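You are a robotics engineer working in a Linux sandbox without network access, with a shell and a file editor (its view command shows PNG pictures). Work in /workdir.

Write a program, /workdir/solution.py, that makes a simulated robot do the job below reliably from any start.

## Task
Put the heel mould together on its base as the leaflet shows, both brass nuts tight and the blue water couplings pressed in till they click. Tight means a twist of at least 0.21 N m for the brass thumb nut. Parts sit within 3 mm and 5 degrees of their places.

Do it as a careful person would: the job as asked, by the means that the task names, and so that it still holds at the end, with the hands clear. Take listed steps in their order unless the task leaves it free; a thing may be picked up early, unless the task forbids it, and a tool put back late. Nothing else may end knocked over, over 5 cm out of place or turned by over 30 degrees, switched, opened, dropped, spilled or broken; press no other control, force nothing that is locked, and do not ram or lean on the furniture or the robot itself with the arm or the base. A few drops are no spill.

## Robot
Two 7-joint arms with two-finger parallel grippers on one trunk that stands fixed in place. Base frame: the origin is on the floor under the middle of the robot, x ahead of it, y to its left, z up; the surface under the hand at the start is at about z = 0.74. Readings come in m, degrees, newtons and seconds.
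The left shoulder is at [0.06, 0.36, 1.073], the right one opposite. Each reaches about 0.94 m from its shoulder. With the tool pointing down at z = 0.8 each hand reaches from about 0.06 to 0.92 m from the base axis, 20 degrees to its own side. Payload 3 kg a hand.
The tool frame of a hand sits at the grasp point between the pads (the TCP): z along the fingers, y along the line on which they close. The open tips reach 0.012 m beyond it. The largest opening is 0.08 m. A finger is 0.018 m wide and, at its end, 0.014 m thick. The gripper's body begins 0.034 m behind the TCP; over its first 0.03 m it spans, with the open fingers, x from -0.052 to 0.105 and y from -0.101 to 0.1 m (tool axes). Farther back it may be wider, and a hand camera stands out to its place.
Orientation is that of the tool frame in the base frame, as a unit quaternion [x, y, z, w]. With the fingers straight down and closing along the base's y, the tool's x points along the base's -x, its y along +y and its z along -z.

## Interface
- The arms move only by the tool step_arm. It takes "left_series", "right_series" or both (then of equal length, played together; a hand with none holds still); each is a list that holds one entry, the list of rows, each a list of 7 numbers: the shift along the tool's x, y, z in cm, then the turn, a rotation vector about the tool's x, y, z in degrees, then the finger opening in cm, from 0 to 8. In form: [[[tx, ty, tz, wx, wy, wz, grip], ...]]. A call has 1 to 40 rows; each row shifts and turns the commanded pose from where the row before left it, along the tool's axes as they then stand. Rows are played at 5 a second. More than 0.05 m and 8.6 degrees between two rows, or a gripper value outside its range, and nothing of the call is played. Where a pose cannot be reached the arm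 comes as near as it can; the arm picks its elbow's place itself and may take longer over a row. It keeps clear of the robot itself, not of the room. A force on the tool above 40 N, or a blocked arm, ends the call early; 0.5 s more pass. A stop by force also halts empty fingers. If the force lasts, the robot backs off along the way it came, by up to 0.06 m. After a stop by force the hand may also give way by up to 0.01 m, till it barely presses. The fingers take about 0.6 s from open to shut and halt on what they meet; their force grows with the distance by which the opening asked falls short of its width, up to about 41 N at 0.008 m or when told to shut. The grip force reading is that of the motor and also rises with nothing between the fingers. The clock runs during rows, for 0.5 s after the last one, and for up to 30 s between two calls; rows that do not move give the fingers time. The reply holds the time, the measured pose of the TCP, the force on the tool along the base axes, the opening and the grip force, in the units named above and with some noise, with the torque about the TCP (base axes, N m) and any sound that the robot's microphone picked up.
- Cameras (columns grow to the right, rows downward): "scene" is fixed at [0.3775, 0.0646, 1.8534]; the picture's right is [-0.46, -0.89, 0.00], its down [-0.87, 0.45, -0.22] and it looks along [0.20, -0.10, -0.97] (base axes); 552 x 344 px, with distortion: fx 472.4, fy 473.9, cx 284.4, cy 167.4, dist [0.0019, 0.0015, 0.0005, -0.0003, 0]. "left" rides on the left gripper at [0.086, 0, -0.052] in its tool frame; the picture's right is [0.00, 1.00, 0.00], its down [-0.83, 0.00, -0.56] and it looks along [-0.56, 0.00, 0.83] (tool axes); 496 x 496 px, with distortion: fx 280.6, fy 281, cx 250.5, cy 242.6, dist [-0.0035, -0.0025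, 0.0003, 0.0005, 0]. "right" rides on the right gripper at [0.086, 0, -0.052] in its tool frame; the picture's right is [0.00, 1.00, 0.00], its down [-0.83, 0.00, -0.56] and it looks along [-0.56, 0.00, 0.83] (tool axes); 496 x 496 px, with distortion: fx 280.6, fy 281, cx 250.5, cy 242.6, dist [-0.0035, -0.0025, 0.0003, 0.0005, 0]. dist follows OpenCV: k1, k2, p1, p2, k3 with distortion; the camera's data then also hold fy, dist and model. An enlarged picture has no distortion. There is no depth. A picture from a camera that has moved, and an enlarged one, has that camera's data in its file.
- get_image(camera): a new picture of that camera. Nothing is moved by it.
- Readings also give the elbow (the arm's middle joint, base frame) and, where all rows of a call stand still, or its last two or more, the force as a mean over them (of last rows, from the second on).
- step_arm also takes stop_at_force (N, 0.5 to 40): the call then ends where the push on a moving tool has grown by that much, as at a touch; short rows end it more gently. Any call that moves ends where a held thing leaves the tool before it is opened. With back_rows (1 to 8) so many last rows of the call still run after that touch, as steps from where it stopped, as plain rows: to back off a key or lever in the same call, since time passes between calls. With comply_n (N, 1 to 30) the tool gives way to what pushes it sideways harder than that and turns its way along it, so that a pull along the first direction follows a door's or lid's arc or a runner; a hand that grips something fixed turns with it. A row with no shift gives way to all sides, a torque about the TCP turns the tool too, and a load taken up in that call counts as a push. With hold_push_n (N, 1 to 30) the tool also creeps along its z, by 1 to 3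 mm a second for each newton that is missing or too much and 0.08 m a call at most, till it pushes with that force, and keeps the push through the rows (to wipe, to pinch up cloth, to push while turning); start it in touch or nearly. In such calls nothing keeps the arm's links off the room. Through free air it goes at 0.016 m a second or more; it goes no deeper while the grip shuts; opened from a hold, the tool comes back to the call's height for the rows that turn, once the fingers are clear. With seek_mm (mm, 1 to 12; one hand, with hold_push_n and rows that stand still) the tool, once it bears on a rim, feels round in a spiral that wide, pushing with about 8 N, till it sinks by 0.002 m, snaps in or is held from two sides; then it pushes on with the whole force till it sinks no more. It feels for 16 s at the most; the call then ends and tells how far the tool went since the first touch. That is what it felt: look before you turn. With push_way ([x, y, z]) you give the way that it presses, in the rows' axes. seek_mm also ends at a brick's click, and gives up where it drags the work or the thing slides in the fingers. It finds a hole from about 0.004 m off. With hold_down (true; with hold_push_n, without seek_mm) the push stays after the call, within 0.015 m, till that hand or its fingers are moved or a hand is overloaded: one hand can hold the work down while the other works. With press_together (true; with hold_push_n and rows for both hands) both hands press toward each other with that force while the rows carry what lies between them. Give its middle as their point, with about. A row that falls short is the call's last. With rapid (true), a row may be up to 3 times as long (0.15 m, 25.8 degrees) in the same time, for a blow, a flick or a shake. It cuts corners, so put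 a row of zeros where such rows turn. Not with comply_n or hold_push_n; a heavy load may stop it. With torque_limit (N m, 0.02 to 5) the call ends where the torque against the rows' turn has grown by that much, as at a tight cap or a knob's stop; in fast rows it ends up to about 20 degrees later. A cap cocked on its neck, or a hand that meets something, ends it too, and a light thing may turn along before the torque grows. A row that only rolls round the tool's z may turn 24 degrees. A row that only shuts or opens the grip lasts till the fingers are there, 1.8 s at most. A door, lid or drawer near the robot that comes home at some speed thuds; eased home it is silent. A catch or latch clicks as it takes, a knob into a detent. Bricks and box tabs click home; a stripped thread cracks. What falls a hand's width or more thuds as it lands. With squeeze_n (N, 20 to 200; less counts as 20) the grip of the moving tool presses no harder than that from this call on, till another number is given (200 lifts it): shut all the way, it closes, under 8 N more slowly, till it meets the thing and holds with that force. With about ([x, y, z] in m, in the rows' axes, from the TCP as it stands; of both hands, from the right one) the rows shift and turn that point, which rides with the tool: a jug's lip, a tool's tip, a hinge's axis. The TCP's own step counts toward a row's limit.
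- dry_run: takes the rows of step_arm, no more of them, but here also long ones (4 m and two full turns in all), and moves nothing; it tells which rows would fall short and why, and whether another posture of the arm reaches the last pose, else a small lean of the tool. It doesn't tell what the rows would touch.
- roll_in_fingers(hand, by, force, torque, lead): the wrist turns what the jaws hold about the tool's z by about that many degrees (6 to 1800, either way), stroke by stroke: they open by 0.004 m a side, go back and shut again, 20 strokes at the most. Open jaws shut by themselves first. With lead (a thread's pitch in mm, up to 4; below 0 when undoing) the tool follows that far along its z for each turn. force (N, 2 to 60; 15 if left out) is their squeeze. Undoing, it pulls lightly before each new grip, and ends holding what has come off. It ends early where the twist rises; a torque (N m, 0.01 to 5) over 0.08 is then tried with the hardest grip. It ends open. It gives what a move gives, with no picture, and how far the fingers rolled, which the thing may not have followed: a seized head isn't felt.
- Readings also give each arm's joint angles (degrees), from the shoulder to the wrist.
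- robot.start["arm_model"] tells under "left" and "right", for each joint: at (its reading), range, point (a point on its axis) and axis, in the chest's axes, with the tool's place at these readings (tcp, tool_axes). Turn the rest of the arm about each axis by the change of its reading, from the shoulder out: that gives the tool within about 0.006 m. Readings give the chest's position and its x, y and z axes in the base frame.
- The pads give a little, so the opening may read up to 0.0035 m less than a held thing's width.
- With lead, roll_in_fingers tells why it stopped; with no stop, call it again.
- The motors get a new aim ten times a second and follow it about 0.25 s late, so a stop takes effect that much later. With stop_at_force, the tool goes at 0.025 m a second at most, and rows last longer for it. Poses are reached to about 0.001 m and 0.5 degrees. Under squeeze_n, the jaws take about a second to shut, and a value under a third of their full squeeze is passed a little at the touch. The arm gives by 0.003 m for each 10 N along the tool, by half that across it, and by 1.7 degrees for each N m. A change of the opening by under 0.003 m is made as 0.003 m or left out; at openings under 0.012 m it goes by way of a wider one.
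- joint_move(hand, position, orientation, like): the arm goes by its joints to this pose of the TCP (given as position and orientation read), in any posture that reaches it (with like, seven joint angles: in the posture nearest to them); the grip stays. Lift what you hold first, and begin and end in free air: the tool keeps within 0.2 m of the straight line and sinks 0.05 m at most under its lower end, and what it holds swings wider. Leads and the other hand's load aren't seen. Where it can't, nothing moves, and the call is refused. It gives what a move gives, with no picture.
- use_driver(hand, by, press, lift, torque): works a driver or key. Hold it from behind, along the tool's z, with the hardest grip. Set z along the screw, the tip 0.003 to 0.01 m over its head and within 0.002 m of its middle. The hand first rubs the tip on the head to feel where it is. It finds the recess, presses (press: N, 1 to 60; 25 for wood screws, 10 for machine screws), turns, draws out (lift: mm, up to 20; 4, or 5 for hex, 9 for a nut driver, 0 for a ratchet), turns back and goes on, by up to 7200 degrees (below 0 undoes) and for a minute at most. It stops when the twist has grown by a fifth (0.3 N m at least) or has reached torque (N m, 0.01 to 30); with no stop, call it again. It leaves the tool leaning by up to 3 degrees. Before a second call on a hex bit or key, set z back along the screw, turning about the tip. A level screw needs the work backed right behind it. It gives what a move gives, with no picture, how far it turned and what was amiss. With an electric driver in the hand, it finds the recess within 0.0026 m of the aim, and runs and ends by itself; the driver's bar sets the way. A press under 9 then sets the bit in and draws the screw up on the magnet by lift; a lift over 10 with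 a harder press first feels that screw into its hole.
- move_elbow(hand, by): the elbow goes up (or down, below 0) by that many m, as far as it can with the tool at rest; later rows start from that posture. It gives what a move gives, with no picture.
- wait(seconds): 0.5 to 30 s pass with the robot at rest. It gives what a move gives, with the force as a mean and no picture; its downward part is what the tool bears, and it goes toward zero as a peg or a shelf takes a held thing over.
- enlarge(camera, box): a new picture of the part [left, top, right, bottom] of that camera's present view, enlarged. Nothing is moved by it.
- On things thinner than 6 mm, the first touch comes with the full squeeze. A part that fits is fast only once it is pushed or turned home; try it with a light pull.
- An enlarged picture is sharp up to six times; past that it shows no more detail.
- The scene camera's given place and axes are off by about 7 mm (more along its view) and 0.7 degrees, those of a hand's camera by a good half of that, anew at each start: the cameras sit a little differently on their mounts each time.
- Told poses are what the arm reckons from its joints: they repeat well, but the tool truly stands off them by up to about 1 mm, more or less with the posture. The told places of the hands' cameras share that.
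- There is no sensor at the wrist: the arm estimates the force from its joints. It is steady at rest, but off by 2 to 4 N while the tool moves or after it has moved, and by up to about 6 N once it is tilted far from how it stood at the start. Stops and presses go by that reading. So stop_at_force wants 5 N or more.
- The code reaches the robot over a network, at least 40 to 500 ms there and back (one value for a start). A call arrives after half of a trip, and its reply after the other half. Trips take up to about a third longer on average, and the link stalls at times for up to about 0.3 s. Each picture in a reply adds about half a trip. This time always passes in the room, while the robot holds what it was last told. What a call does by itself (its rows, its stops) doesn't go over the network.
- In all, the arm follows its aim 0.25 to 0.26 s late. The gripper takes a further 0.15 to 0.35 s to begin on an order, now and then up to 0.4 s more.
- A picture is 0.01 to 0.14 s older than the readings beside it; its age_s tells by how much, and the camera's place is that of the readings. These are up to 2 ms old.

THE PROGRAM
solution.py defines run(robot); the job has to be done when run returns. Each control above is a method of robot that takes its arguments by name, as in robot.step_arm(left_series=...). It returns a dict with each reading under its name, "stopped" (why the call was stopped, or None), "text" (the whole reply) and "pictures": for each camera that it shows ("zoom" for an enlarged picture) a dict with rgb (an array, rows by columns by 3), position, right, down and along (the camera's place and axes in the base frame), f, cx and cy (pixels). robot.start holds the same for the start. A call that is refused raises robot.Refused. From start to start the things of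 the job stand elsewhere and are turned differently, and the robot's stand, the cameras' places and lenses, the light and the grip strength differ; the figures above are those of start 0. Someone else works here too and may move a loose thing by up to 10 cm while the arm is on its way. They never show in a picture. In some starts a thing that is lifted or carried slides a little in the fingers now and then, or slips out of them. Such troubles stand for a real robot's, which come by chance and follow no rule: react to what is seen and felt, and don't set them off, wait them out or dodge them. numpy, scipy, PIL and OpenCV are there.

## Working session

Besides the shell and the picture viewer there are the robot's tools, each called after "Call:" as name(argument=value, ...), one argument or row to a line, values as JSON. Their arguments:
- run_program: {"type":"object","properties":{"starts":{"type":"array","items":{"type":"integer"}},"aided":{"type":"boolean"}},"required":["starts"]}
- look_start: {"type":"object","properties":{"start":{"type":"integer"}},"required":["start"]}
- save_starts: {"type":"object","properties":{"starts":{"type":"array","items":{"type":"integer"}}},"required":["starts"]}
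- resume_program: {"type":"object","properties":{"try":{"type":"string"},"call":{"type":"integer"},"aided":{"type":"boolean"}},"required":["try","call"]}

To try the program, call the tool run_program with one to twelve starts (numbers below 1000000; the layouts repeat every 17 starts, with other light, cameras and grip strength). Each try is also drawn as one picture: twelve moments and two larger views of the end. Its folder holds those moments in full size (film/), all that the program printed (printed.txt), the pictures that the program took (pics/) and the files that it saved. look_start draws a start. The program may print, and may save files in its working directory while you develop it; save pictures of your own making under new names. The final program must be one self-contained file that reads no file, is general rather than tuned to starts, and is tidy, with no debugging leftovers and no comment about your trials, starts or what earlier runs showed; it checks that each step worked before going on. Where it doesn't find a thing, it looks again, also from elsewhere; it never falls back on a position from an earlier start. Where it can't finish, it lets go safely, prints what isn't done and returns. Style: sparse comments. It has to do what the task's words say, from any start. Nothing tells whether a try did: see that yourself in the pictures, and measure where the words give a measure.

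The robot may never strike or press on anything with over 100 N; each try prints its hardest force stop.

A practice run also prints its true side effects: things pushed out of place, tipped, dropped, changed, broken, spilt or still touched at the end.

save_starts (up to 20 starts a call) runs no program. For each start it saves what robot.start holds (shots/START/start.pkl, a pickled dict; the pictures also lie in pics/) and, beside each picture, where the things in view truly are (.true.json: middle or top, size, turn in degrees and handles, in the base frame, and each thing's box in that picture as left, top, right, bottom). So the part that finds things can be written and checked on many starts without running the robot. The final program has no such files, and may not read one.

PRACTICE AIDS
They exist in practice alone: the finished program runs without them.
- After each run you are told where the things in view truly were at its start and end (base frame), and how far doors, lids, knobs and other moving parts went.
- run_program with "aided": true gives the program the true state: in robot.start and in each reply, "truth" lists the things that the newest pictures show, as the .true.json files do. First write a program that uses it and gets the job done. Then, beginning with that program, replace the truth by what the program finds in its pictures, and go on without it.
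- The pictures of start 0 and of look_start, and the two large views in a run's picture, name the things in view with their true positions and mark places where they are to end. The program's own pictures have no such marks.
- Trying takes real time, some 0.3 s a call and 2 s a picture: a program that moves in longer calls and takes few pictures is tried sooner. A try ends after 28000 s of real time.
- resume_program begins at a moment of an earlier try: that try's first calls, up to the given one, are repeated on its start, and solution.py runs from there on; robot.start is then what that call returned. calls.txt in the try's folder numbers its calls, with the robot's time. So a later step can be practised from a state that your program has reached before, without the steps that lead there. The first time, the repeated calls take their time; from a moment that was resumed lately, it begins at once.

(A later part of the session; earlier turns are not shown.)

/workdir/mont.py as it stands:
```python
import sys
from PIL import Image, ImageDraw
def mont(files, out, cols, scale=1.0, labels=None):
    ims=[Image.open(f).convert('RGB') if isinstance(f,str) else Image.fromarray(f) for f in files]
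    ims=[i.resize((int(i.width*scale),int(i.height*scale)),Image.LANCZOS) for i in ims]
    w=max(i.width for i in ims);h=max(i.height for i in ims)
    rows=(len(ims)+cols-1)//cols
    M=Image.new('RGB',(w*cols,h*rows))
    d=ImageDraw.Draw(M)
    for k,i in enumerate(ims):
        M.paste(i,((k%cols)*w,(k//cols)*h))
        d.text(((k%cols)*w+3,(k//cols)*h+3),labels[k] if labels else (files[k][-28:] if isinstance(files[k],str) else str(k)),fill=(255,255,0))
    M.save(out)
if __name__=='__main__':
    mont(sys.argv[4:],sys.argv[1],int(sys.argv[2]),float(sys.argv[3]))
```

View /workdir/v/a.png

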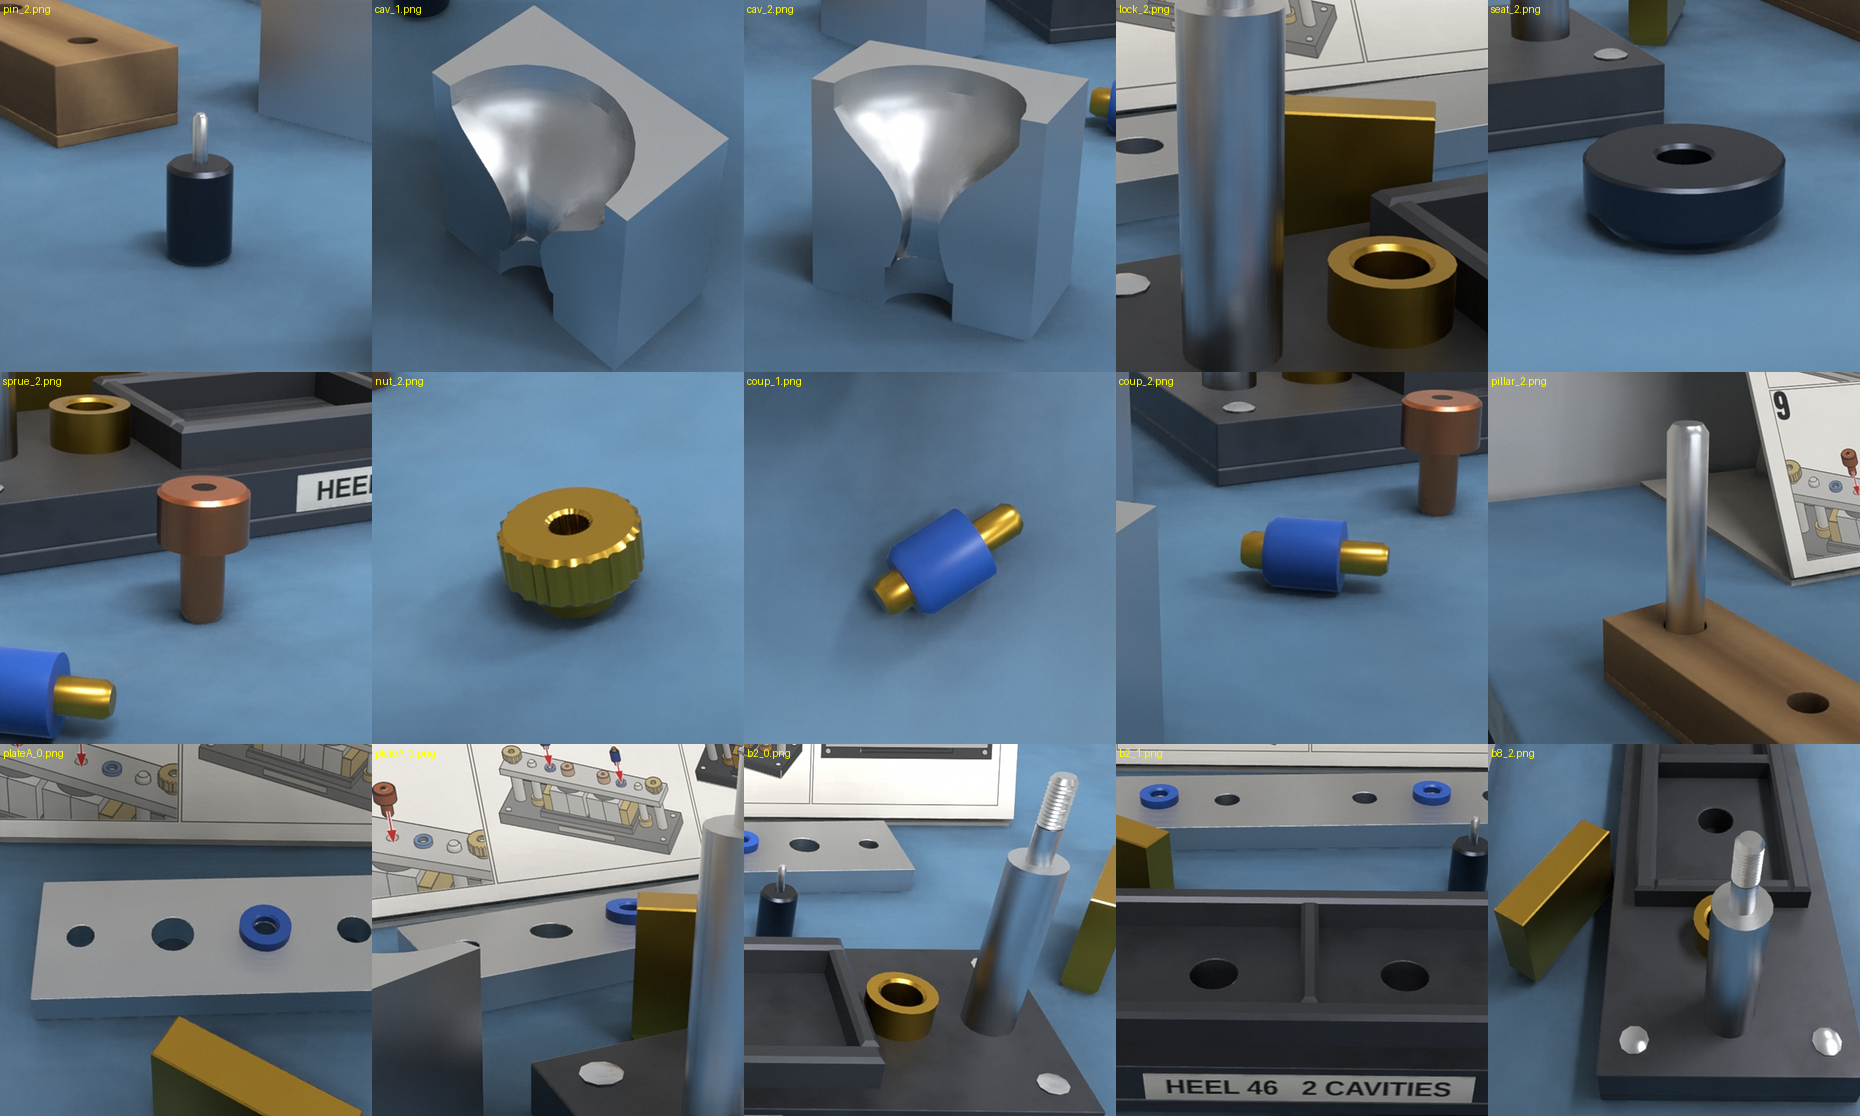

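```bash
cd /workdir
mkdir -p src; cat > src/a_geom.py <<'E'
"""Assembles the two-cavity heel mould. Parts are found by fitting edge models to the hand cameras' pictures."""
import itertools

import cv2
import numpy as np
from scipy.optimize import least_squares
from scipy.spatial.transform import Rotation

MM = 1e-3
X, Y, Z = np.eye(3)


def unit(v):
    v = np.asarray(v, float)
    return v / np.maximum(np.linalg.norm(v, axis=-1, keepdims=True), 1e-12)


def turn(axis, degrees):
    return Rotation.from_rotvec(unit(axis) * np.radians(degrees)).as_matrix()


def rotvec(R):
    return Rotation.from_matrix(R).as_rotvec()


def angle(a, b):
    return float(np.degrees(np.arccos(np.clip(unit(a) @ unit(b), -1, 1))))


def heading(v):
    return float(np.degrees(np.arctan2(v[1], v[0])))


def level(degrees):
    return np.array([np.cos(np.radians(degrees)), np.sin(np.radians(degrees)), 0.0])


def wrap(degrees):
    return (degrees + 180) % 360 - 180


def swing(a, b):
    """The shortest rotation that takes direction a to b."""
    axis = np.cross(a, b)
    if np.linalg.norm(axis) < 1e-9:
        axis = np.cross(a, X if abs(unit(a)[0]) < 0.9 else Y)
    return turn(axis, angle(a, b))


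class Pose:
    def __init__(self, R=None, p=(0, 0, 0)):
        self.R = np.eye(3) if R is None else np.asarray(R, float)
        self.p = np.array(p, float)

    def __matmul__(self, other):
        return Pose(self.R @ other.R, self.R @ other.p + self.p)

    def __call__(self, points):
        return np.asarray(points, float) @ self.R.T + self.p

    def inv(self):
        return Pose(self.R.T, -self.R.T @ self.p)

    def local(self, points):
        return (np.asarray(points, float) - self.p) @ self.R

    def shifted(self, d):
        return Pose(self.R, self.p + d)

    def turned(self, R, pivot):
        return Pose(R @ self.R, pivot + R @ (self.p - pivot))

    def twisted(self, twist, pivot):
        return self.turned(Rotation.from_rotvec(twist[3:]).as_matrix(), pivot).shifted(twist[:3])


class Shape:
    """Solids and visible edges of a thing; given in mm, kept in m."""

    def __init__(self):
        self.boxes, self.lathes, self.bores, self.tubes, self.paints = [], [], [], [], []
        self.points, self.tangents = np.zeros((0, 3)), np.zeros((0, 3))

    def edge(self, points, tangents):
        self.points = np.vstack([self.points, points * MM])
        self.tangents = np.vstack([self.tangents, np.broadcast_to(tangents, points.shape)])
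        return self

    def line(self, a, b, n=10):
        a, b = np.array(a, float), np.array(b, float)
        return self.edge(a + np.outer((np.arange(n) + 0.5) / n, b - a), unit(b - a))

    def ring(self, r, z, at=(0, 0), n=24, arc=(0, 360)):
        t = np.radians(arc[0] + (np.arange(n) + 0.5) / n * (arc[1] - arc[0]))
        return self.edge(np.c_[at[0] + r * np.cos(t), at[1] + r * np.sin(t), np.full(n, float(z))],
                         np.c_[-np.sin(t), np.cos(t), 0 * t])

    def frame(self, x, y, z, n=(10, 10)):
        for s in (-1, 1):
            self.line((-x, s * y, z), (x, s * y, z), n[0]).line((s * x, -y, z), (s * x, y, z), n[1])
        return self

    def box(self, lo, hi):
        self.boxes.append((np.array(lo) * MM, np.array(hi) * MM))
        return self

    def lathe(self, profile, at=(0, 0), rings=(), tubes=()):
        """A turned body from (radius, height) pairs; rings and tubes index its visible rims and flanks."""
        r, z = np.array(profile, float).T
        self.lathes.append((np.array(at) * MM, r * MM, z * MM))
        for i in rings:
            self.ring(r[i], z[i], at)
        self.tubes += [(np.array(at) * MM, r[i] * MM, z[i] * MM, z[i + 1] * MM) for i in tubes]
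        return self

    def bore(self, profile, at=(0, 0)):
        r, z = np.array(profile, float).T
        self.bores.append((np.array(at) * MM, r * MM, z * MM))
        return self

    def inside(self, p, skin=0.0):
        def within(at, r, z, s):
            radius = np.interp(p[..., 2], z, r)
            return (p[..., 2] > z[0] + s) & (p[..., 2] < z[-1] - s) & \
                (np.hypot(p[..., 0] - at[0], p[..., 1] - at[1]) < radius - s)
        hit = np.zeros(p.shape[:-1], bool)
        for lo, hi in self.boxes:
            hit |= ((p > lo + skin) & (p < hi - skin)).all(-1)
        for body in self.lathes:
            hit |= within(*body, skin)
        for body in self.bores:
            hit &= ~within(*body, -skin)
        return hit

    def outline(self, eye):
        """Edge points and their tangents, with the flanks of round bodies as seen from the eye."""
        points, tangents = [self.points], [self.tangents]
        for at, r, z0, z1 in self.tubes:
            d = eye[:2] - at
            spread = np.arccos(min(1.0, r / max(np.linalg.norm(d), 1e-9)))
            for a in np.arctan2(d[1], d[0]) + np.array([-spread, spread]):
                z = z0 + (np.arange(8) + 0.5) / 8 * (z1 - z0)
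                points.append(np.c_[np.full(8, at[0] + r * np.cos(a)), np.full(8, at[1] + r * np.sin(a)), z])
                tangents.append(np.tile(Z, (8, 1)))
        return np.vstack(points), np.vstack(tangents)
E
cat > meas.py <<'E'
import sys,pickle,glob
exec(open('src/a_geom.py').read())
from mont import mont
STEPS=np.r_[0.5,1,1.7,2.6,np.arange(4,130,2.)]*MM
class V:
    def __init__(s,f):
        r=pickle.load(open(f,'rb')); p=r['pictures']['zoom']; s.name=f.split('/')[-1]; s.r=r
        s.rgb=p['rgb']; s.L=cv2.GaussianBlur(np.log(p['rgb'].astype(np.float32)+14),(0,0),1.0)
        s.told=Pose(Rotation.from_matrix(np.array([p['right'],p['down'],p['along']]).T).as_matrix(),p['position']); s.f=p['f']; s.c=np.array([p['cx'],p['cy']])
        s.cam=s.told
    def proj(s,P,cam=None):
        q=(cam or s.cam).local(P); return s.c+s.f*q[...,:2]/q[...,2:]
def visible(v,sh,T):
    eye=T.local(v.cam.p); P,Tn=sh.outline(eye)
    ray=P[:,None]+unit(eye-P)[:,None]*STEPS[None,:,None]
    ok=~sh.inside(ray,0.15*MM).any(1)
    u=v.proj(T(P)); t=v.proj(T(P+Tn*1e-4))-u
    ok&=(u>6).all(1)&(u<490).all(1)
    t=unit(t); return ok,u,np.c_[-t[:,1],t[:,0]],t
def match(v,sh,T,reach):
    ok,u,n,t=visible(v,sh,T)
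    i=np.flatnonzero(ok); u,n,t=u[i],n[i],t[i]
    if len(i)==0: return i,u,n,np.zeros(0)
    R=max(2,reach*v.f/np.linalg.norm(T.p-v.cam.p)); k=int(R)+2; s=np.arange(-k,k+1)
    pr=0
    for o in (-1.5,0,1.5):
        g=(u[:,None]+n[:,None]*s[None,:,None]+t[:,None]*o).astype(np.float32)
        pr=pr+cv2.remap(v.L,g[...,0],g[...,1],cv2.INTER_LINEAR,borderMode=cv2.BORDER_REPLICATE)/3
    g=np.linalg.norm(pr[:,2:]-pr[:,:-2],axis=2)/2; s=s[1:-1]
    pk=(g[:,1:-1]>=g[:,2:])&(g[:,1:-1]>g[:,:-2])
    sc=np.minimum(g[:,1:-1],0.1)*pk*np.exp(-0.5*(s[1:-1]/(0.7*R))**2)
    j=sc.argmax(1)+1; a=np.arange(len(i)); m,c,p=g[a,j-1],g[a,j],g[a,j+1]
    off=s[j]+np.clip(0.5*(m-p)/np.minimum(m-2*c+p,-1e-9),-.5,.5)
    w=np.clip((c-0.012)/0.04,0,1)*(sc.max(1)>0)
    return i,u+n*off[:,None],n,w
def draw(v,sh,T):
    ok,u,n,t=visible(v,sh,T); im=cv2.resize((255*(v.rgb/255.)**0.7).astype(np.uint8),None,fx=2,fy=2)
    for a,b in zip(u[ok],t[ok]):
        a=(a+.25)*2; cv2.line(im,tuple(((a-b*3)*16).astype(int)),tuple(((a+b*3)*16).astype(int)),(255,0,0),1,cv2.LINE_AA,4)
    return im[::-1,::-1].copy()
def camfix(d): return Pose(Rotation.from_rotvec(d[3:]).as_matrix(),d[:3])
def solve(views,groups,build,par,free,posef,x0,cam,reaches,fitcam=True,jit=0.4):
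    "groups: posture index per view"
    ng=max(groups)+1; nx=len(x0); nf=len(free)
    q=np.r_[x0,[par[k] for k in free],cam*1e3,np.zeros(3*ng)]
    def un(q):
        p=dict(par); p.update(zip(free,q[nx:nx+nf])); c=q[nx+nf:nx+nf+6]*1e-3 if fitcam else cam; J=q[nx+nf+6:].reshape(-1,3)*1e-3
        return build(p),posef(q[:nx]),[(v.told@camfix(c)).shifted(J[g]) for v,g in zip(views,groups)],p,c,J
    q0=q.copy()
    for reach in reaches:
        sh,T,cams,p,c,J=un(q); M=[]
        for v,cm in zip(views,cams): v.cam=cm; M.append(match(v,sh,T,reach*MM))
        def res(q):
            sh,T,cams,p,c,J=un(q); out=[]
            for v,cm,(i,m,n,w) in zip(views,cams,M):
                P,_=sh.outline(T.local(cm.p)); e=((v.proj(T(P[i]),cm)-m)*n).sum(1)*np.linalg.norm(T.p-cm.p)/v.f/MM
                s=max(0.1,reach/4); out.append(w*np.sign(e)*np.sqrt(np.log1p((e/s)**2))*0.5)
            return np.r_[np.concatenate(out),J.ravel()/MM/jit,(q-q0)[:nx+nf+6]*0.1]
        q=least_squares(res,q,max_nfev=6,diff_step=None).x
    sh,T,cams,p,c,J=un(q)
    for v,cm in zip(views,cams): v.cam=cm
    return sh,T,p,c,J,q[:nx]
flat=lambda x:Pose(turn(Z,x[3]),x[:3]*MM)
E
cat > m1.py <<'E'
from meas import *
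def base(p):
    globals().update(p); s=Shape()
    s.box((-bx,-by,0),(bx,by,bz)).frame(bx,by,bz,(16,60))
    for k in (-1,1):
        s.lathe([(ur,bz),(ur,uz)],(0,k*uy),rings=(1,),tubes=(0,)).ring(ui,uz,(0,k*uy)).bore([(7.3,bz),(7.3,uz+1)],(0,k*uy))
        s.lathe([(sr,bz),(sr,sz),(4,sz+.01),(4,tz-1.5),(tr,tz)],(0,k*sy),rings=(1,4),tubes=(0,))
        s.ring(hr,bz,(0,k*hy))
        for j in (-1,1): s.ring(wr,wz,(j*wx,k*wy),n=12)
    return s
par=dict(bx=45,by=150,bz=18,ur=12,uz=30,uy=99,ui=8.3,sr=9,sz=90,sy=130,tz=116,tr=3,hr=8.3,hy=32,wr=4.7,wz=18.3,wx=33,wy=138)
fs=sorted(glob.glob('runs/009_start0/b?_?.pkl')); vs=[V(f) for f in fs]; gr=[int(f[-7]) for f in fs]
if __name__=='__main__':
    T=flat(np.array([652,5,740,0.]))
    mont([draw(vs[i],base(par),T) for i in (0,1,2,6,8,20)],'v/a.png',3,0.55)
E
python3 m1.py
```

```text
(no output)
```

View /workdir/v/a.png

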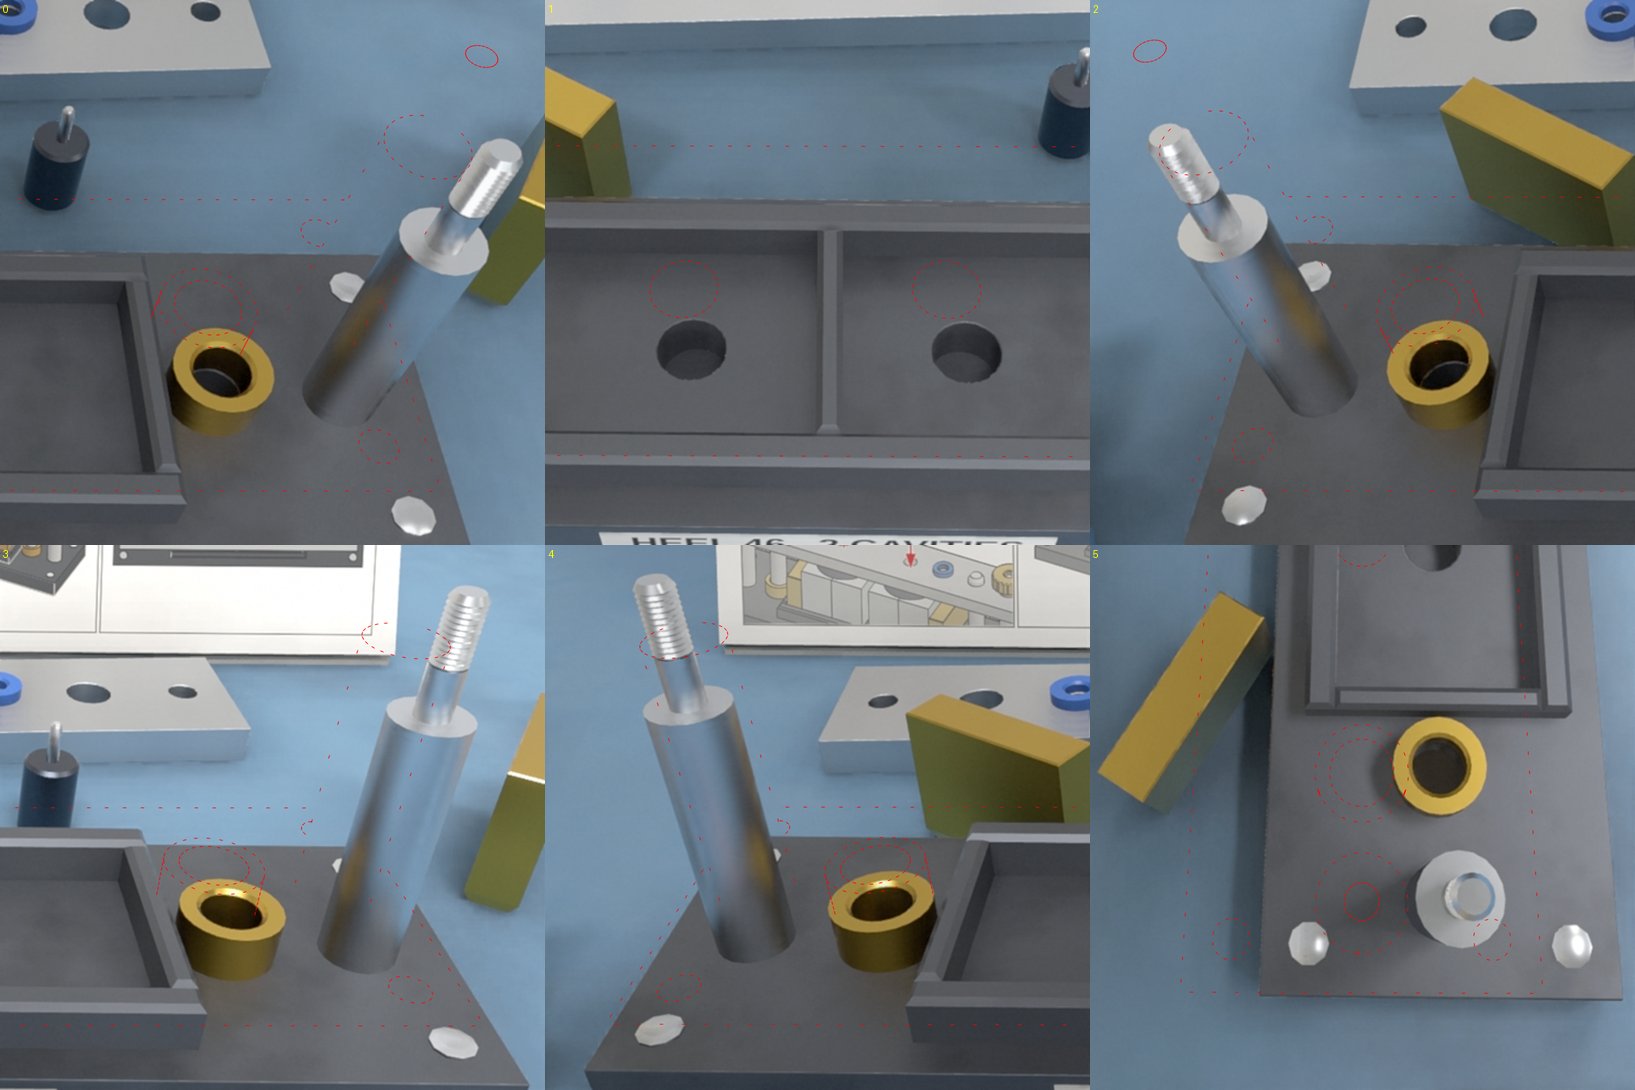

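```bash
cd /workdir; cat > m2.py <<'E'
from m1 import *
par.update(sz=84,tz=113,uy=101,sy=132,hy=33,wy=140,by=152,wx=35)
x0=np.array([632,5,740,0.]); cam=np.zeros(6)
sh,T,p,c,J,x=solve(vs,gr,base,par,[],flat,x0,cam,[8,5,4],jit=0.3); print(x,c*1e3)
sh,T,p,c,J,x=solve(vs,gr,base,p,[k for k in par if k!='bz'],flat,x,c,[4,3,2,1.2,0.8,0.6,0.5],jit=0.5)
print(x.round(2),(c*1e3).round(2),{k:round(float(v),2) for k,v in p.items()}); print((J*1e3).round(2))
pickle.dump((p,c,x),open('m2.pkl','wb'))
mont([draw(vs[i],sh,T) for i in (0,1,2,6,8,20)],'v/a.png',3,0.55)
E
time python3 m2.py
```

```text
[6.33968577e+02 5.30497795e+00 7.41117131e+02 1.83985544e-01] [  0.69217672   0.11050882  -6.36240565  -1.42774108   6.61728679
 -10.47682079]
[6.3750e+02 4.9900e+00 7.4301e+02 1.6000e-01] [  2.06   0.69  47.48  -2.28   3.43 -10.71] {'bx': 38.15, 'by': 127.29, 'bz': 18.0, 'ur': 8.47, 'uz': 28.66, 'uy': 83.34, 'ui': 8.4, 'sr': 7.63, 'sz': 71.96, 'sy': 108.67, 'tz': 95.78, 'tr': 2.54, 'hr': 6.99, 'hy': 27.51, 'wr': 4.18, 'wz': 19.05, 'wx': 28.01, 'wy': 117.11}
[[ 0.22 -0.03 -0.  ]
 [-0.13  0.27 -0.05]
 [ 0.1  -0.56  0.04]
 [-0.1   0.12  0.05]
 [-0.05  0.06  0.2 ]
 [ 0.19  0.28  0.2 ]
 [ 0.01  0.05 -0.12]
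 [ 0.01 -0.09  0.05]
 [-0.26 -0.1  -0.37]]
real	0m21.400s
user	0m26.878s
sys	0m0.160s
```

View /workdir/v/a.png

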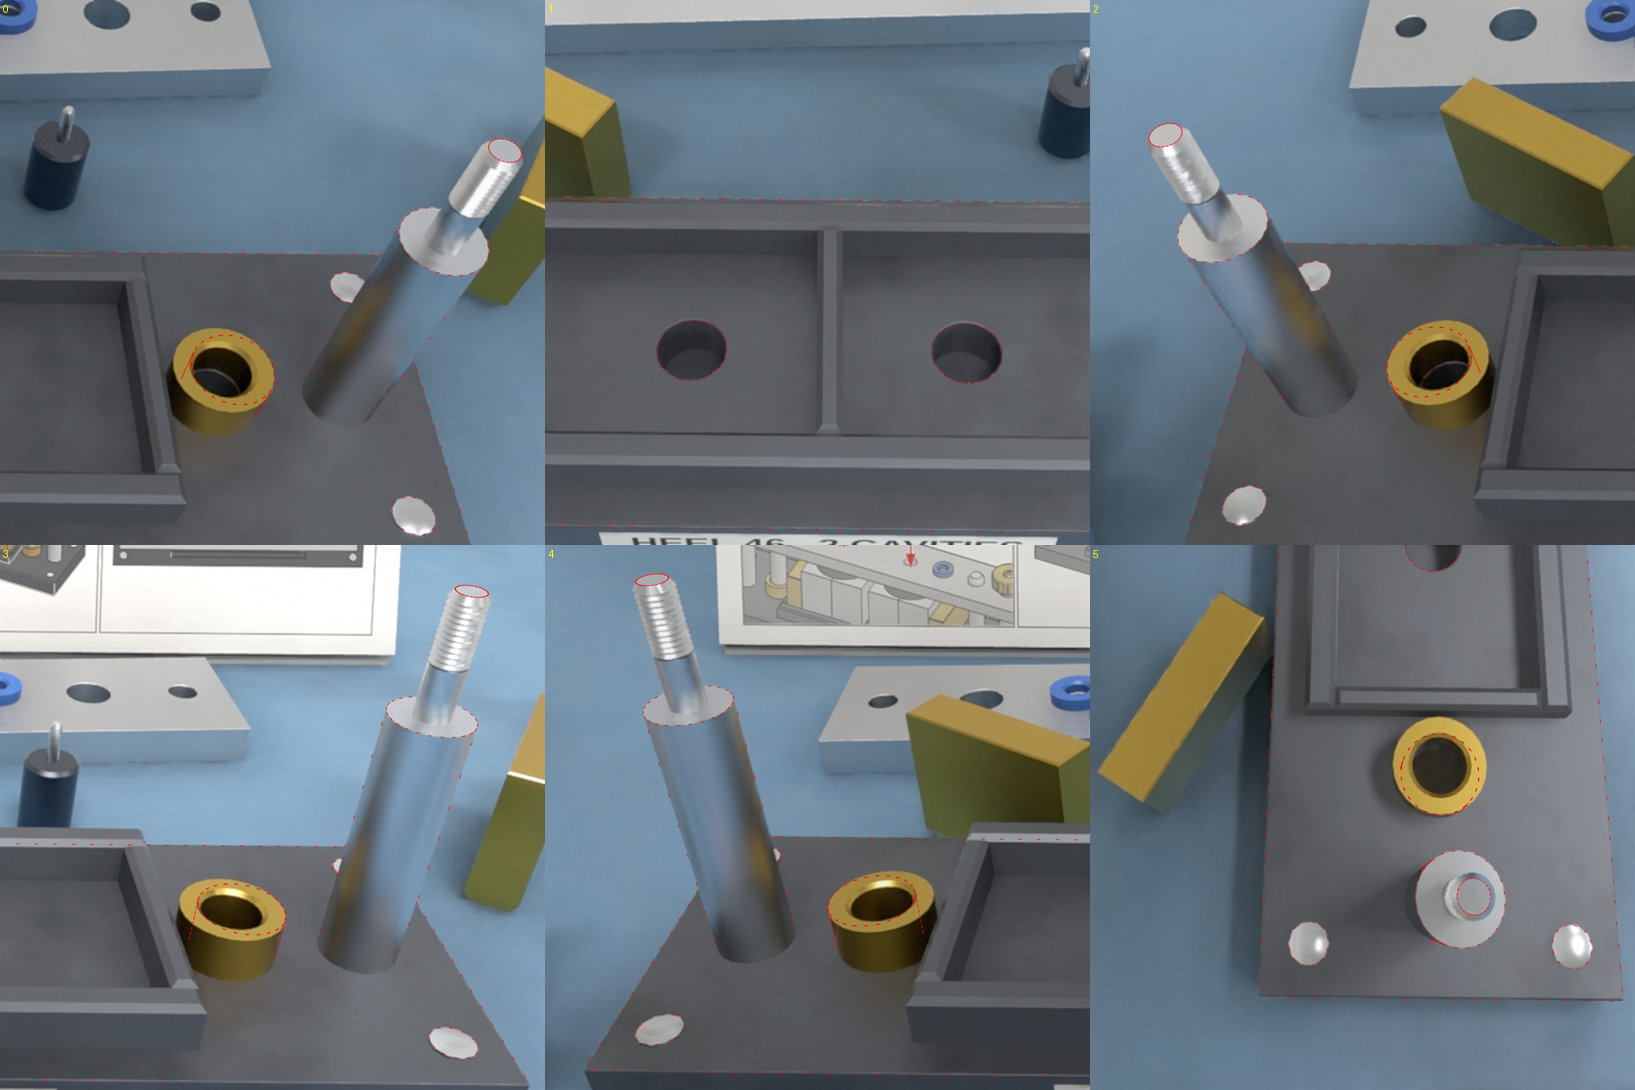

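```bash
cd /workdir; cat > m2.py <<'E'
from m1 import *
par.update(sz=81.6,tz=109.7,uy=96.5,sy=128,hy=32.4,wy=138,by=150,wx=33,uz=30,wz=19)
x0=np.array([636,5,740,0.16]); cam=np.array([1,0.7,0,-2.3,3.4,-10.7])*1e-3
sh,T,p,c,J,x=solve(vs,gr,base,par,[],flat,x0,cam,[3,2,1.5],jit=0.3)
sh,T,p,c,J,x=solve(vs,gr,base,p,[k for k in par if k not in('bz','by')],flat,x,c,[1.5,1.2,0.8,0.6,0.5],jit=0.5)
np.set_printoptions(suppress=True)
print(x.round(2),(c*1e3).round(2),{k:round(float(v),2) for k,v in p.items()}); print((J*1e3).round(2).tolist())
pickle.dump((p,c,x),open('m2.pkl','wb'))
E
python3 m2.py
cat > m3.py <<'E'
from meas import *
np.set_printoptions(suppress=True)
_,cam,_=pickle.load(open('m2.pkl','rb'))
class D(dict): __getattr__=dict.__getitem__
def pin(p):
    p=D(p); return Shape().lathe([(7,0),(p.r,p.z0),(p.r,p.z1),(p.r2,p.h),(p.rt,p.h+.01),(p.rt,34.5),(1,36)],rings=(1,2,3),tubes=(1,4))
def seat(p):
    p=D(p); return Shape().lathe([(p.rb,0),(p.rs,p.zs),(p.rs,p.z0-.01),(p.r,p.z0),(p.r,p.z1),(p.r2,p.h)],rings=(0,3,4,5),tubes=(3,)).ring(p.ri,p.h).ring(p.rj,p.zj).bore([(5.8,0),(5.8,p.h-2),(7,p.h+.1)])
def sprue(p):
    p=D(p); return Shape().lathe([(4,0),(p.rs,p.zs),(p.rs,p.z0-.01),(p.r,p.z0),(p.r,p.z1),(p.r2,p.h)],rings=(1,3,4,5),tubes=(1,3)).ring(p.ri,p.h)
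def nut(p):
    p=D(p); return Shape().lathe([(p.rs,0),(p.rs,p.z0-.01),(p.r,p.z0),(p.r,p.z1),(p.r2,p.h)],rings=(0,2,3,4),tubes=(0,2)).ring(p.ri,p.h)
def pillar(p):
    p=D(p); return Shape().lathe([(p.r,30),(p.r,p.z1),(p.r2,p.h)],rings=(2,),tubes=(0,))
def coup(p):
    p=D(p); return Shape().lathe([(p.r0,0),(p.rs,p.zs),(p.rs,p.z0-.01),(p.r,p.z0),(p.r,p.z1),(p.r2,p.z2),(p.rt,p.z2+.01),(p.rt,p.zt),(p.r3,p.h)],rings=(0,3,4,5,8),tubes=(1,3,6)).ring(p.rs,p.z0).ring(p.rt,p.z2)
def cav(p):
    p=D(p); s=Shape().box((-p.a,-p.b,0),(p.a,p.b,p.h)).bore([(p.rb,-1),(p.rb,p.zb),(5,p.zb+1),(6,20),(p.r,46),(p.r,60)],(p.a,0))
    for z in (0,p.h):
        s.line((-p.a,-p.b,z),(-p.a,p.b,z),16)
        for k in (-1,1): s.line((-p.a,k*p.b,z),(p.a,k*p.b,z),12).line((p.a,k*p.b,z),(p.a,k*(p.r if z else p.rb),z),4)
    for k in (-1,1):
        for j in (-1,1): s.line((j*p.a,k*p.b,0),(j*p.a,k*p.b,p.h))
        s.line((p.a,k*p.rb,0),(p.a,k*p.rb,p.zb),5).line((p.a,k*p.r,p.zc),(p.a,k*p.r,p.h),5)
    return s.ring(p.r,p.h,(p.a+p.o,0),arc=(90,270)).ring(p.rb,p.zb,(p.a+p.o,0),arc=(90,270),n=10)
def lock(p):
    p=D(p); s=Shape().box((-p.a,-p.b,0),(p.a,p.b,p.h)).frame(p.a,p.b,p.h,(6,16))
    for k in (-1,1):
        for j in (-1,1): s.line((j*p.a,k*p.b,10),(j*p.a,k*p.b,p.h))
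    return s
def plate(p):
    p=D(p); s=Shape().box((-26,-p.b,0),(26,p.b,p.h)).frame(p.a,p.b,p.h,(12,70)).frame(p.a,p.b,0,(12,70))
    for k in (-1,1):
        s.ring(p.r1,p.h,(0,k*p.y1)).ring(p.r3,p.h,(0,k*p.y3)).ring(p.r4,p.h,(0,k*p.y4)).lathe([(p.r2,p.h),(p.r2,p.h2)],(0,k*p.y2),rings=(0,1),tubes=(0,)).ring(p.ri,p.h2,(0,k*p.y2)).ring(p.rj,p.h2-1.2,(0,k*p.y2)).bore([(4,5),(4,14),(5.5,16.1)],(0,k*p.y2))
    return s
lying=lambda x:Pose(turn(Z,x[3])@turn(Y,90),x[:3]*MM)@Pose(p=(0,0,-0.0175))
up=lambda x:Pose(turn(Z,x[2]),np.r_[x[:2],740]*MM)
J={'pin':(pin,dict(r=8,z0=1,z1=23,r2=7,h=24,rt=2),[530,297,0]),
'seat':(seat,dict(rb=19,rs=21,zs=2,z0=5,r=24,z1=15.5,r2=23,h=16.5,ri=7,rj=6,zj=15.5),[526,-121,0]),
'sprue':(sprue,dict(rs=5,zs=1,z0=20,r=11,z1=32,r2=10,h=33,ri=3),[545,106,0]),
'nut':(nut,dict(rs=8,z0=7,r=14.7,z1=18,r2=13.5,h=19,ri=5),[418,125,0]),
'pillar':(pillar,dict(r=7,z1=97,r2=5,h=100),[762,305,0]),
'coup':(coup,dict(r0=3,rs=4,zs=1.5,z0=11,r=8,z1=26,r2=6.5,z2=28,rt=4,zt=32,r3=3,h=34),[508,162,748,54]),
'cav':(cav,dict(a=14.5,b=27,h=52,r=21.5,rb=8.5,zb=10,zc=46,o=0),[442,255,-45+180]),
'lock':(lock,dict(a=7,b=27,h=42),[701,85,149]),
'plate':(plate,dict(a=26,b=143,h=12,r1=5.5,y1=32.4,y2=64,r2=8,h2=16,ri=5,rj=4,y3=96.5,r3=7.5,y4=128,r4=5),[778,11,3])}
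ims=[]
for n in sys.argv[1:]:
    b,par,x0=J[n]; fs=sorted(glob.glob(f'runs/009_start0/{n}*_?.pkl'))+glob.glob(f'runs/004_start0/{n}.pkl')
    if n=='lock': fs=[f'runs/009_start0/{k}.pkl' for k in ('b0_2','b2_2','b6_2','b8_2','lock_2')]+fs[-1:]
    if n=='plate': fs=[f for f in fs if 'A_2' not in f]+[f'runs/009_start0/b2_{k}.pkl' for k in (0,1)]
    vs=[V(f) for f in fs]; gr=list(range(len(vs))); pf=lying if n=='coup' else up
    sh,T,p,c,Jt,x=solve(vs,gr,b,par,[],pf,np.array(x0,float),cam,[2.5,2,1.5],False,0.5)
    sh,T,p,c,Jt,x=solve(vs,gr,b,par,list(par),pf,x,cam,[1.2,1,0.8,0.6,0.4],False,0.5)
    print(n,x.round(2),{k:round(float(v),2) for k,v in p.items()},(Jt*1e3).round(1).tolist())
    for v in (vs[0],vs[2]):
        ims.append(draw(v,sh,T)[150:850,150:850] if n not in('plate','cav','lock','pillar') else cv2.resize(draw(v,sh,T),(700,700),interpolation=cv2.INTER_AREA))
mont(ims,'v/a.png',4,0.62)
E
python3 m3.py pin seat sprue nut coup cav
```

```text
[634.84   5.06 741.99   0.15] [  2.53   0.72  -0.98  -2.23   3.35 -10.58] {'bx': 44.96, 'by': 150.0, 'bz': 18.0, 'ur': 11.99, 'uz': 30.54, 'uy': 96.01, 'ui': 8.05, 'sr': 8.99, 'sz': 81.6, 'sy': 128.05, 'tz': 109.67, 'tr': 2.99, 'hr': 8.24, 'hy': 32.41, 'wr': 4.93, 'wz': 19.25, 'wx': 33.0, 'wy': 137.99}
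[[0.08, 0.0, -0.04], [0.02, 0.35, -0.06], [-0.0, -0.58, 0.07], [-0.01, 0.08, 0.02], [-0.11, 0.01, 0.26], [0.13, 0.29, 0.17], [0.09, -0.03, -0.1], [0.0, -0.06, 0.1], [-0.2, -0.06, -0.42]]
pin [529.75 296.84   0.36] {'r': 7.9, 'z0': 2.16, 'z1': 23.62, 'r2': 6.98, 'h': 24.74, 'rt': 1.8} [[0.2, 0.2, -0.0], [-0.1, 0.2, -0.3], [-0.2, 0.0, -0.2], [0.2, -0.4, 0.5]]
seat [ 525.73 -120.53   -0.07] {'rb': 18.95, 'rs': 21.0, 'zs': 2.0, 'z0': 5.37, 'r': 23.9, 'z1': 15.58, 'r2': 23.14, 'h': 16.52, 'ri': 7.52, 'rj': 6.53, 'zj': 15.37} [[-0.0, 0.1, -0.0], [0.2, 0.0, -0.1], [-0.0, 0.0, -0.0], [-0.2, -0.1, -0.1]]
sprue [545.2  105.82   0.14] {'rs': 5.17, 'zs': 2.11, 'z0': 20.24, 'r': 10.93, 'z1': 32.19, 'r2': 10.0, 'h': 33.48, 'ri': 2.9} [[0.1, 0.1, 0.1], [-0.0, 0.1, -0.1], [-0.0, -0.3, -0.3], [-0.1, 0.1, 0.3]]
nut [417.9  125.43   5.01] {'rs': 8.81, 'z0': 7.81, 'r': 15.25, 'z1': 17.76, 'r2': 14.02, 'h': 19.0, 'ri': 5.14} [[-0.1, -0.1, -0.0], [0.3, -0.0, -0.2], [-0.1, -0.0, -0.1], [-0.1, 0.1, 0.1]]
coup [507.35 161.86 749.12  54.78] {'r0': 2.88, 'rs': 3.82, 'zs': 1.38, 'z0': 10.95, 'r': 8.46, 'z1': 27.11, 'r2': 6.8, 'z2': 29.01, 'rt': 4.37, 'zt': 32.08, 'r3': 3.39, 'h': 34.96} [[0.3, 0.2, -0.0], [-0.2, -0.2, 0.2], [-0.4, -0.2, -0.4], [0.2, 0.2, 0.2]]
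cav [442.39 254.54 135.64] {'a': 14.6, 'b': 27.12, 'h': 52.04, 'r': 21.51, 'rb': 8.49, 'zb': 10.0, 'zc': 45.99, 'o': 0.06} [[-0.1, 0.3, -0.0], [-0.1, 0.3, -0.0], [-0.2, -0.2, -0.2], [0.5, -0.3, 0.3]]
```

View /workdir/v/a.png

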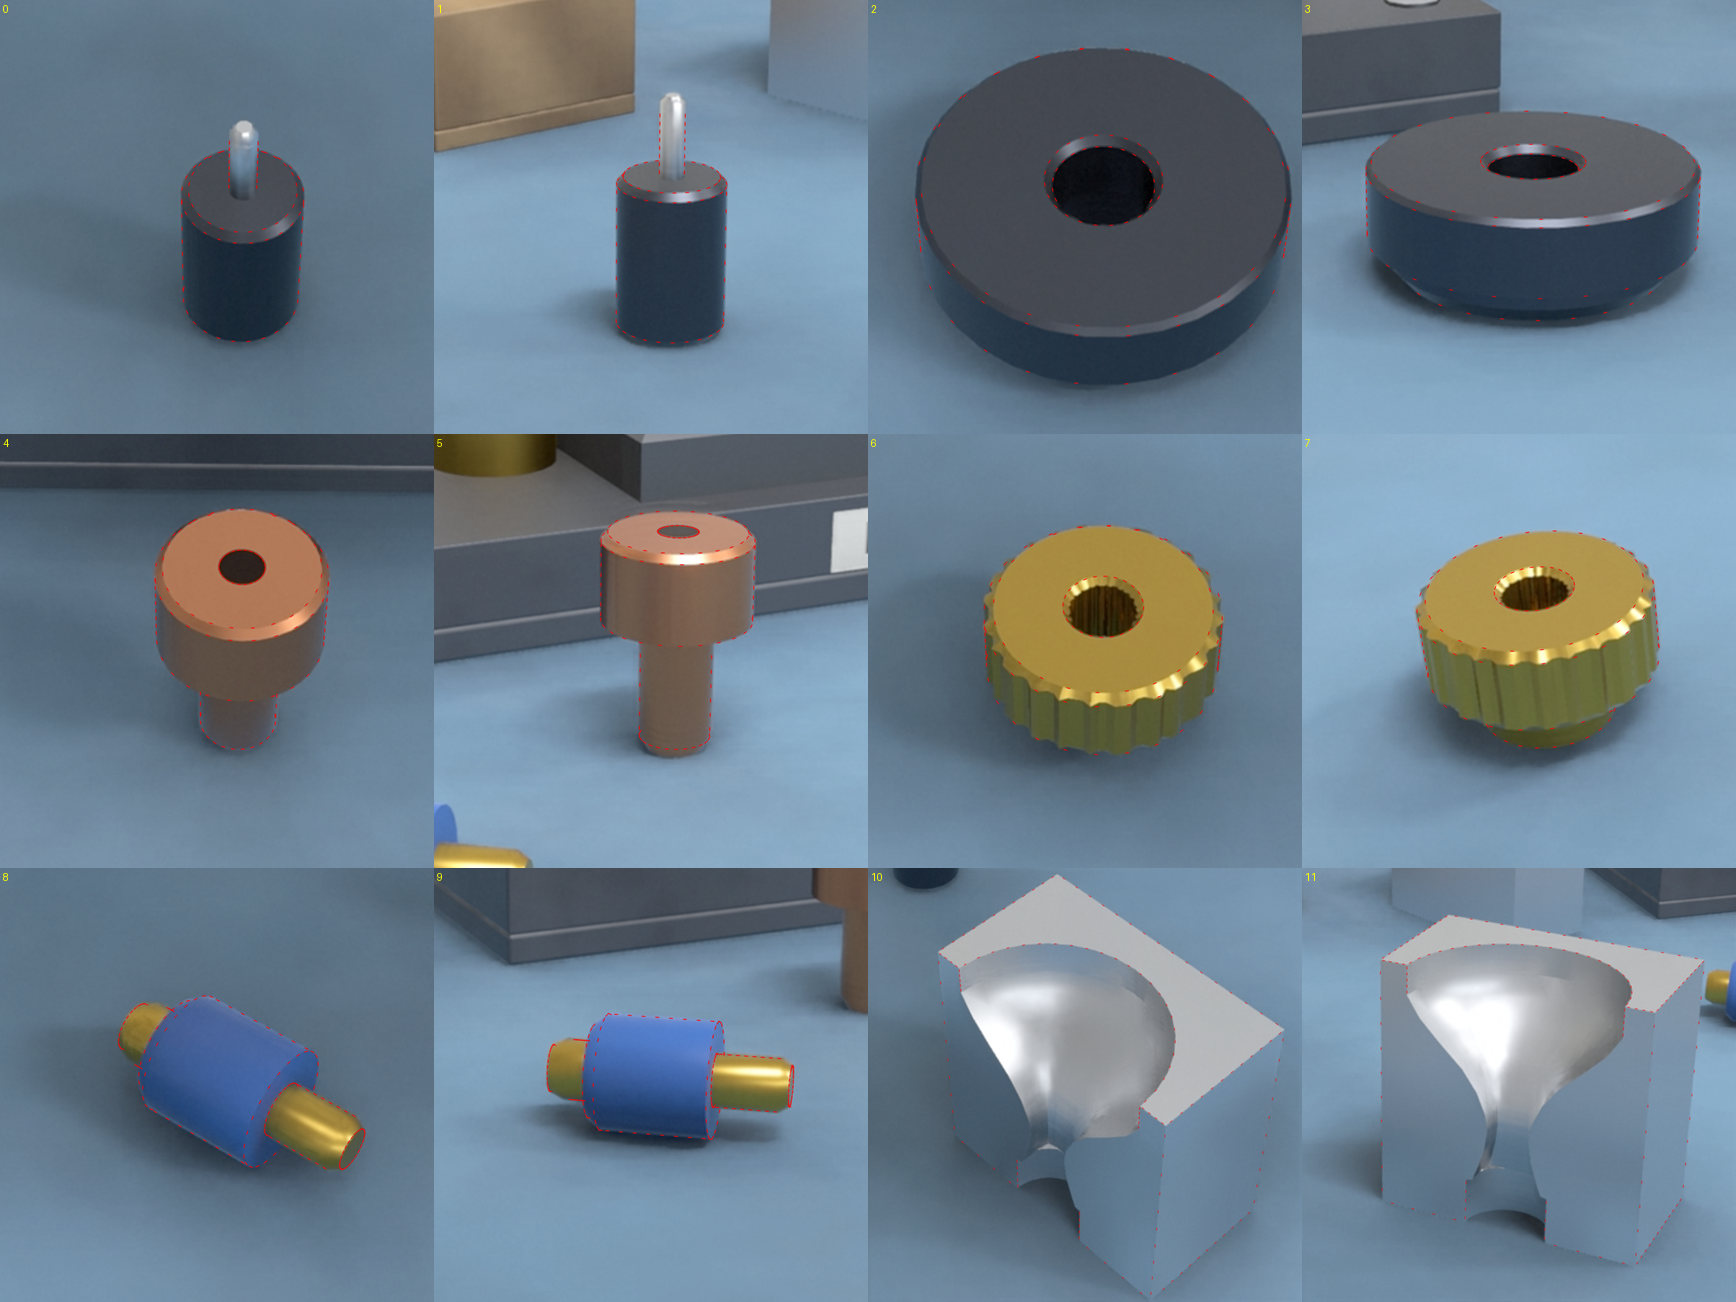

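```bash
cd /workdir
python3 m3.py lock pillar plate; cp v/a.png v/c.png
cat > m4.py <<'E'
from meas import *
np.set_printoptions(suppress=True)
_,cam,x=pickle.load(open('m2.pkl','rb')); x[2]-=2
class D(dict): __getattr__=dict.__getitem__
def base(p):
    p=D(p); s=Shape()
    s.box((-45,-150,0),(45,150,20)).frame(45,150,20,(16,60))
    for k in (-1,1):
        s.lathe([(12,20),(12,32.5)],(0,k*96),rings=(1,),tubes=(0,)).ring(8.05,32.5,(0,k*96)).ring(p.ub,p.uz,(0,k*96)).bore([(7.2,5),(7.2,31.5),(8,32.6)],(0,k*96))
        s.lathe([(9,20),(9,83.6),(p.tr,83.61),(p.tr,110),(3,111.6)],(0,k*128),rings=(1,4),tubes=(0,2))
        s.ring(8.25,20,(0,k*32.4)).ring(8.25,p.hz,(0,k*32.4)).bore([(8.25,0),(8.25,20.1)],(0,k*32.4))
        a,b=sorted((k*p.xi,k*p.xo)); s.box((a,-p.yo,20),(b,p.yo,p.zc))
        a,b=sorted((k*p.xit,k*p.xot)); s.box((a,-p.yo+1,20),(b,p.yo-1,p.zt))
        for xx,z in ((p.xi,20),(p.xi,p.zc),(p.xit,p.zt),(p.xot,p.zt),(p.xo,p.zc),(p.xo,20)): s.line((k*xx,-72,z),(k*xx,72,z),20)
        a,b=sorted((k*p.yi,k*p.yo)); s.box((-p.xi,a,20),(p.xi,b,p.zc))
        for yy,z in ((p.yi,20),(p.yi,p.zc),(p.yit,p.zt),(p.yot,p.zt),(p.yo,p.zc),(p.d,20),(p.d,p.zc),(p.dt,p.zt)): s.line((-24,k*yy,z),(24,k*yy,z),10)
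    s.box((-p.xi,-p.d,20),(p.xi,p.d,p.zc))
    return s
par=dict(ub=7.2,uz=31.5,tr=4,hz=5.5,xi=27.5,xo=35.5,xit=29,xot=34.5,zc=28.5,zt=30,yo=83,yi=76.5,yit=78,yot=82,d=3,dt=1.5)
fs=sorted(glob.glob('runs/009_start0/b?_?.pkl')); vs=[V(f) for f in fs]; gr=[int(f[-7]) for f in fs]
sh,T,p,c,J,x=solve(vs,gr,base,par,[],flat,x,cam,[.8],False,jit=0.5)
sh,T,p,c,J,x=solve(vs,gr,base,p,list(par),flat,x,c,[1,.8,0.6,0.5,.4],False,jit=0.5)
print(x.round(2),{k:round(float(v),2) for k,v in p.items()})
mont([draw(vs[i],sh,T) for i in (4,20,25,6)],'v/a.png',2,0.8)
E
python3 m4.py
```

```text
lock [700.46  85.18 149.46] {'a': 7.02, 'b': 26.97, 'h': 41.95} [[0.1, 0.0, -0.1], [0.1, -0.5, -0.2], [0.0, -0.2, 0.1], [-0.2, 0.0, 0.2], [-0.0, -0.0, -0.1], [0.0, 0.7, 0.0]]
pillar [761.6  304.16  -0.01] {'r': 7.03, 'z1': 97.03, 'r2': 5.04, 'h': 100.24} [[0.1, -0.0, 0.1], [-0.1, -0.1, 0.2], [-0.1, -0.1, -0.3], [0.0, 0.2, -0.0]]
plate [777.87  11.53   2.88] {'a': 26.06, 'b': 143.29, 'h': 11.39, 'r1': 5.78, 'y1': 32.45, 'y2': 64.08, 'r2': 8.86, 'h2': 15.69, 'ri': 4.78, 'rj': 4.09, 'y3': 96.22, 'r3': 7.31, 'y4': 128.28, 'r4': 4.72} [[-0.1, 0.6, -0.0], [-0.0, 0.7, -0.3], [0.1, 0.2, -0.1], [0.5, 0.5, -0.3], [0.2, 0.1, -0.7], [-0.4, -1.1, -0.7], [-0.3, -1.0, -0.7]]
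[634.84   5.07 740.07   0.16] {'ub': 7.02, 'uz': 31.19, 'tr': 3.98, 'hz': 6.58, 'xi': 27.36, 'xo': 35.43, 'xit': 28.88, 'xot': 33.92, 'zc': 30.8, 'zt': 32.37, 'yo': 82.08, 'yi': 76.01, 'yit': 77.48, 'yot': 81.6, 'd': 3.02, 'dt': 1.54}
```

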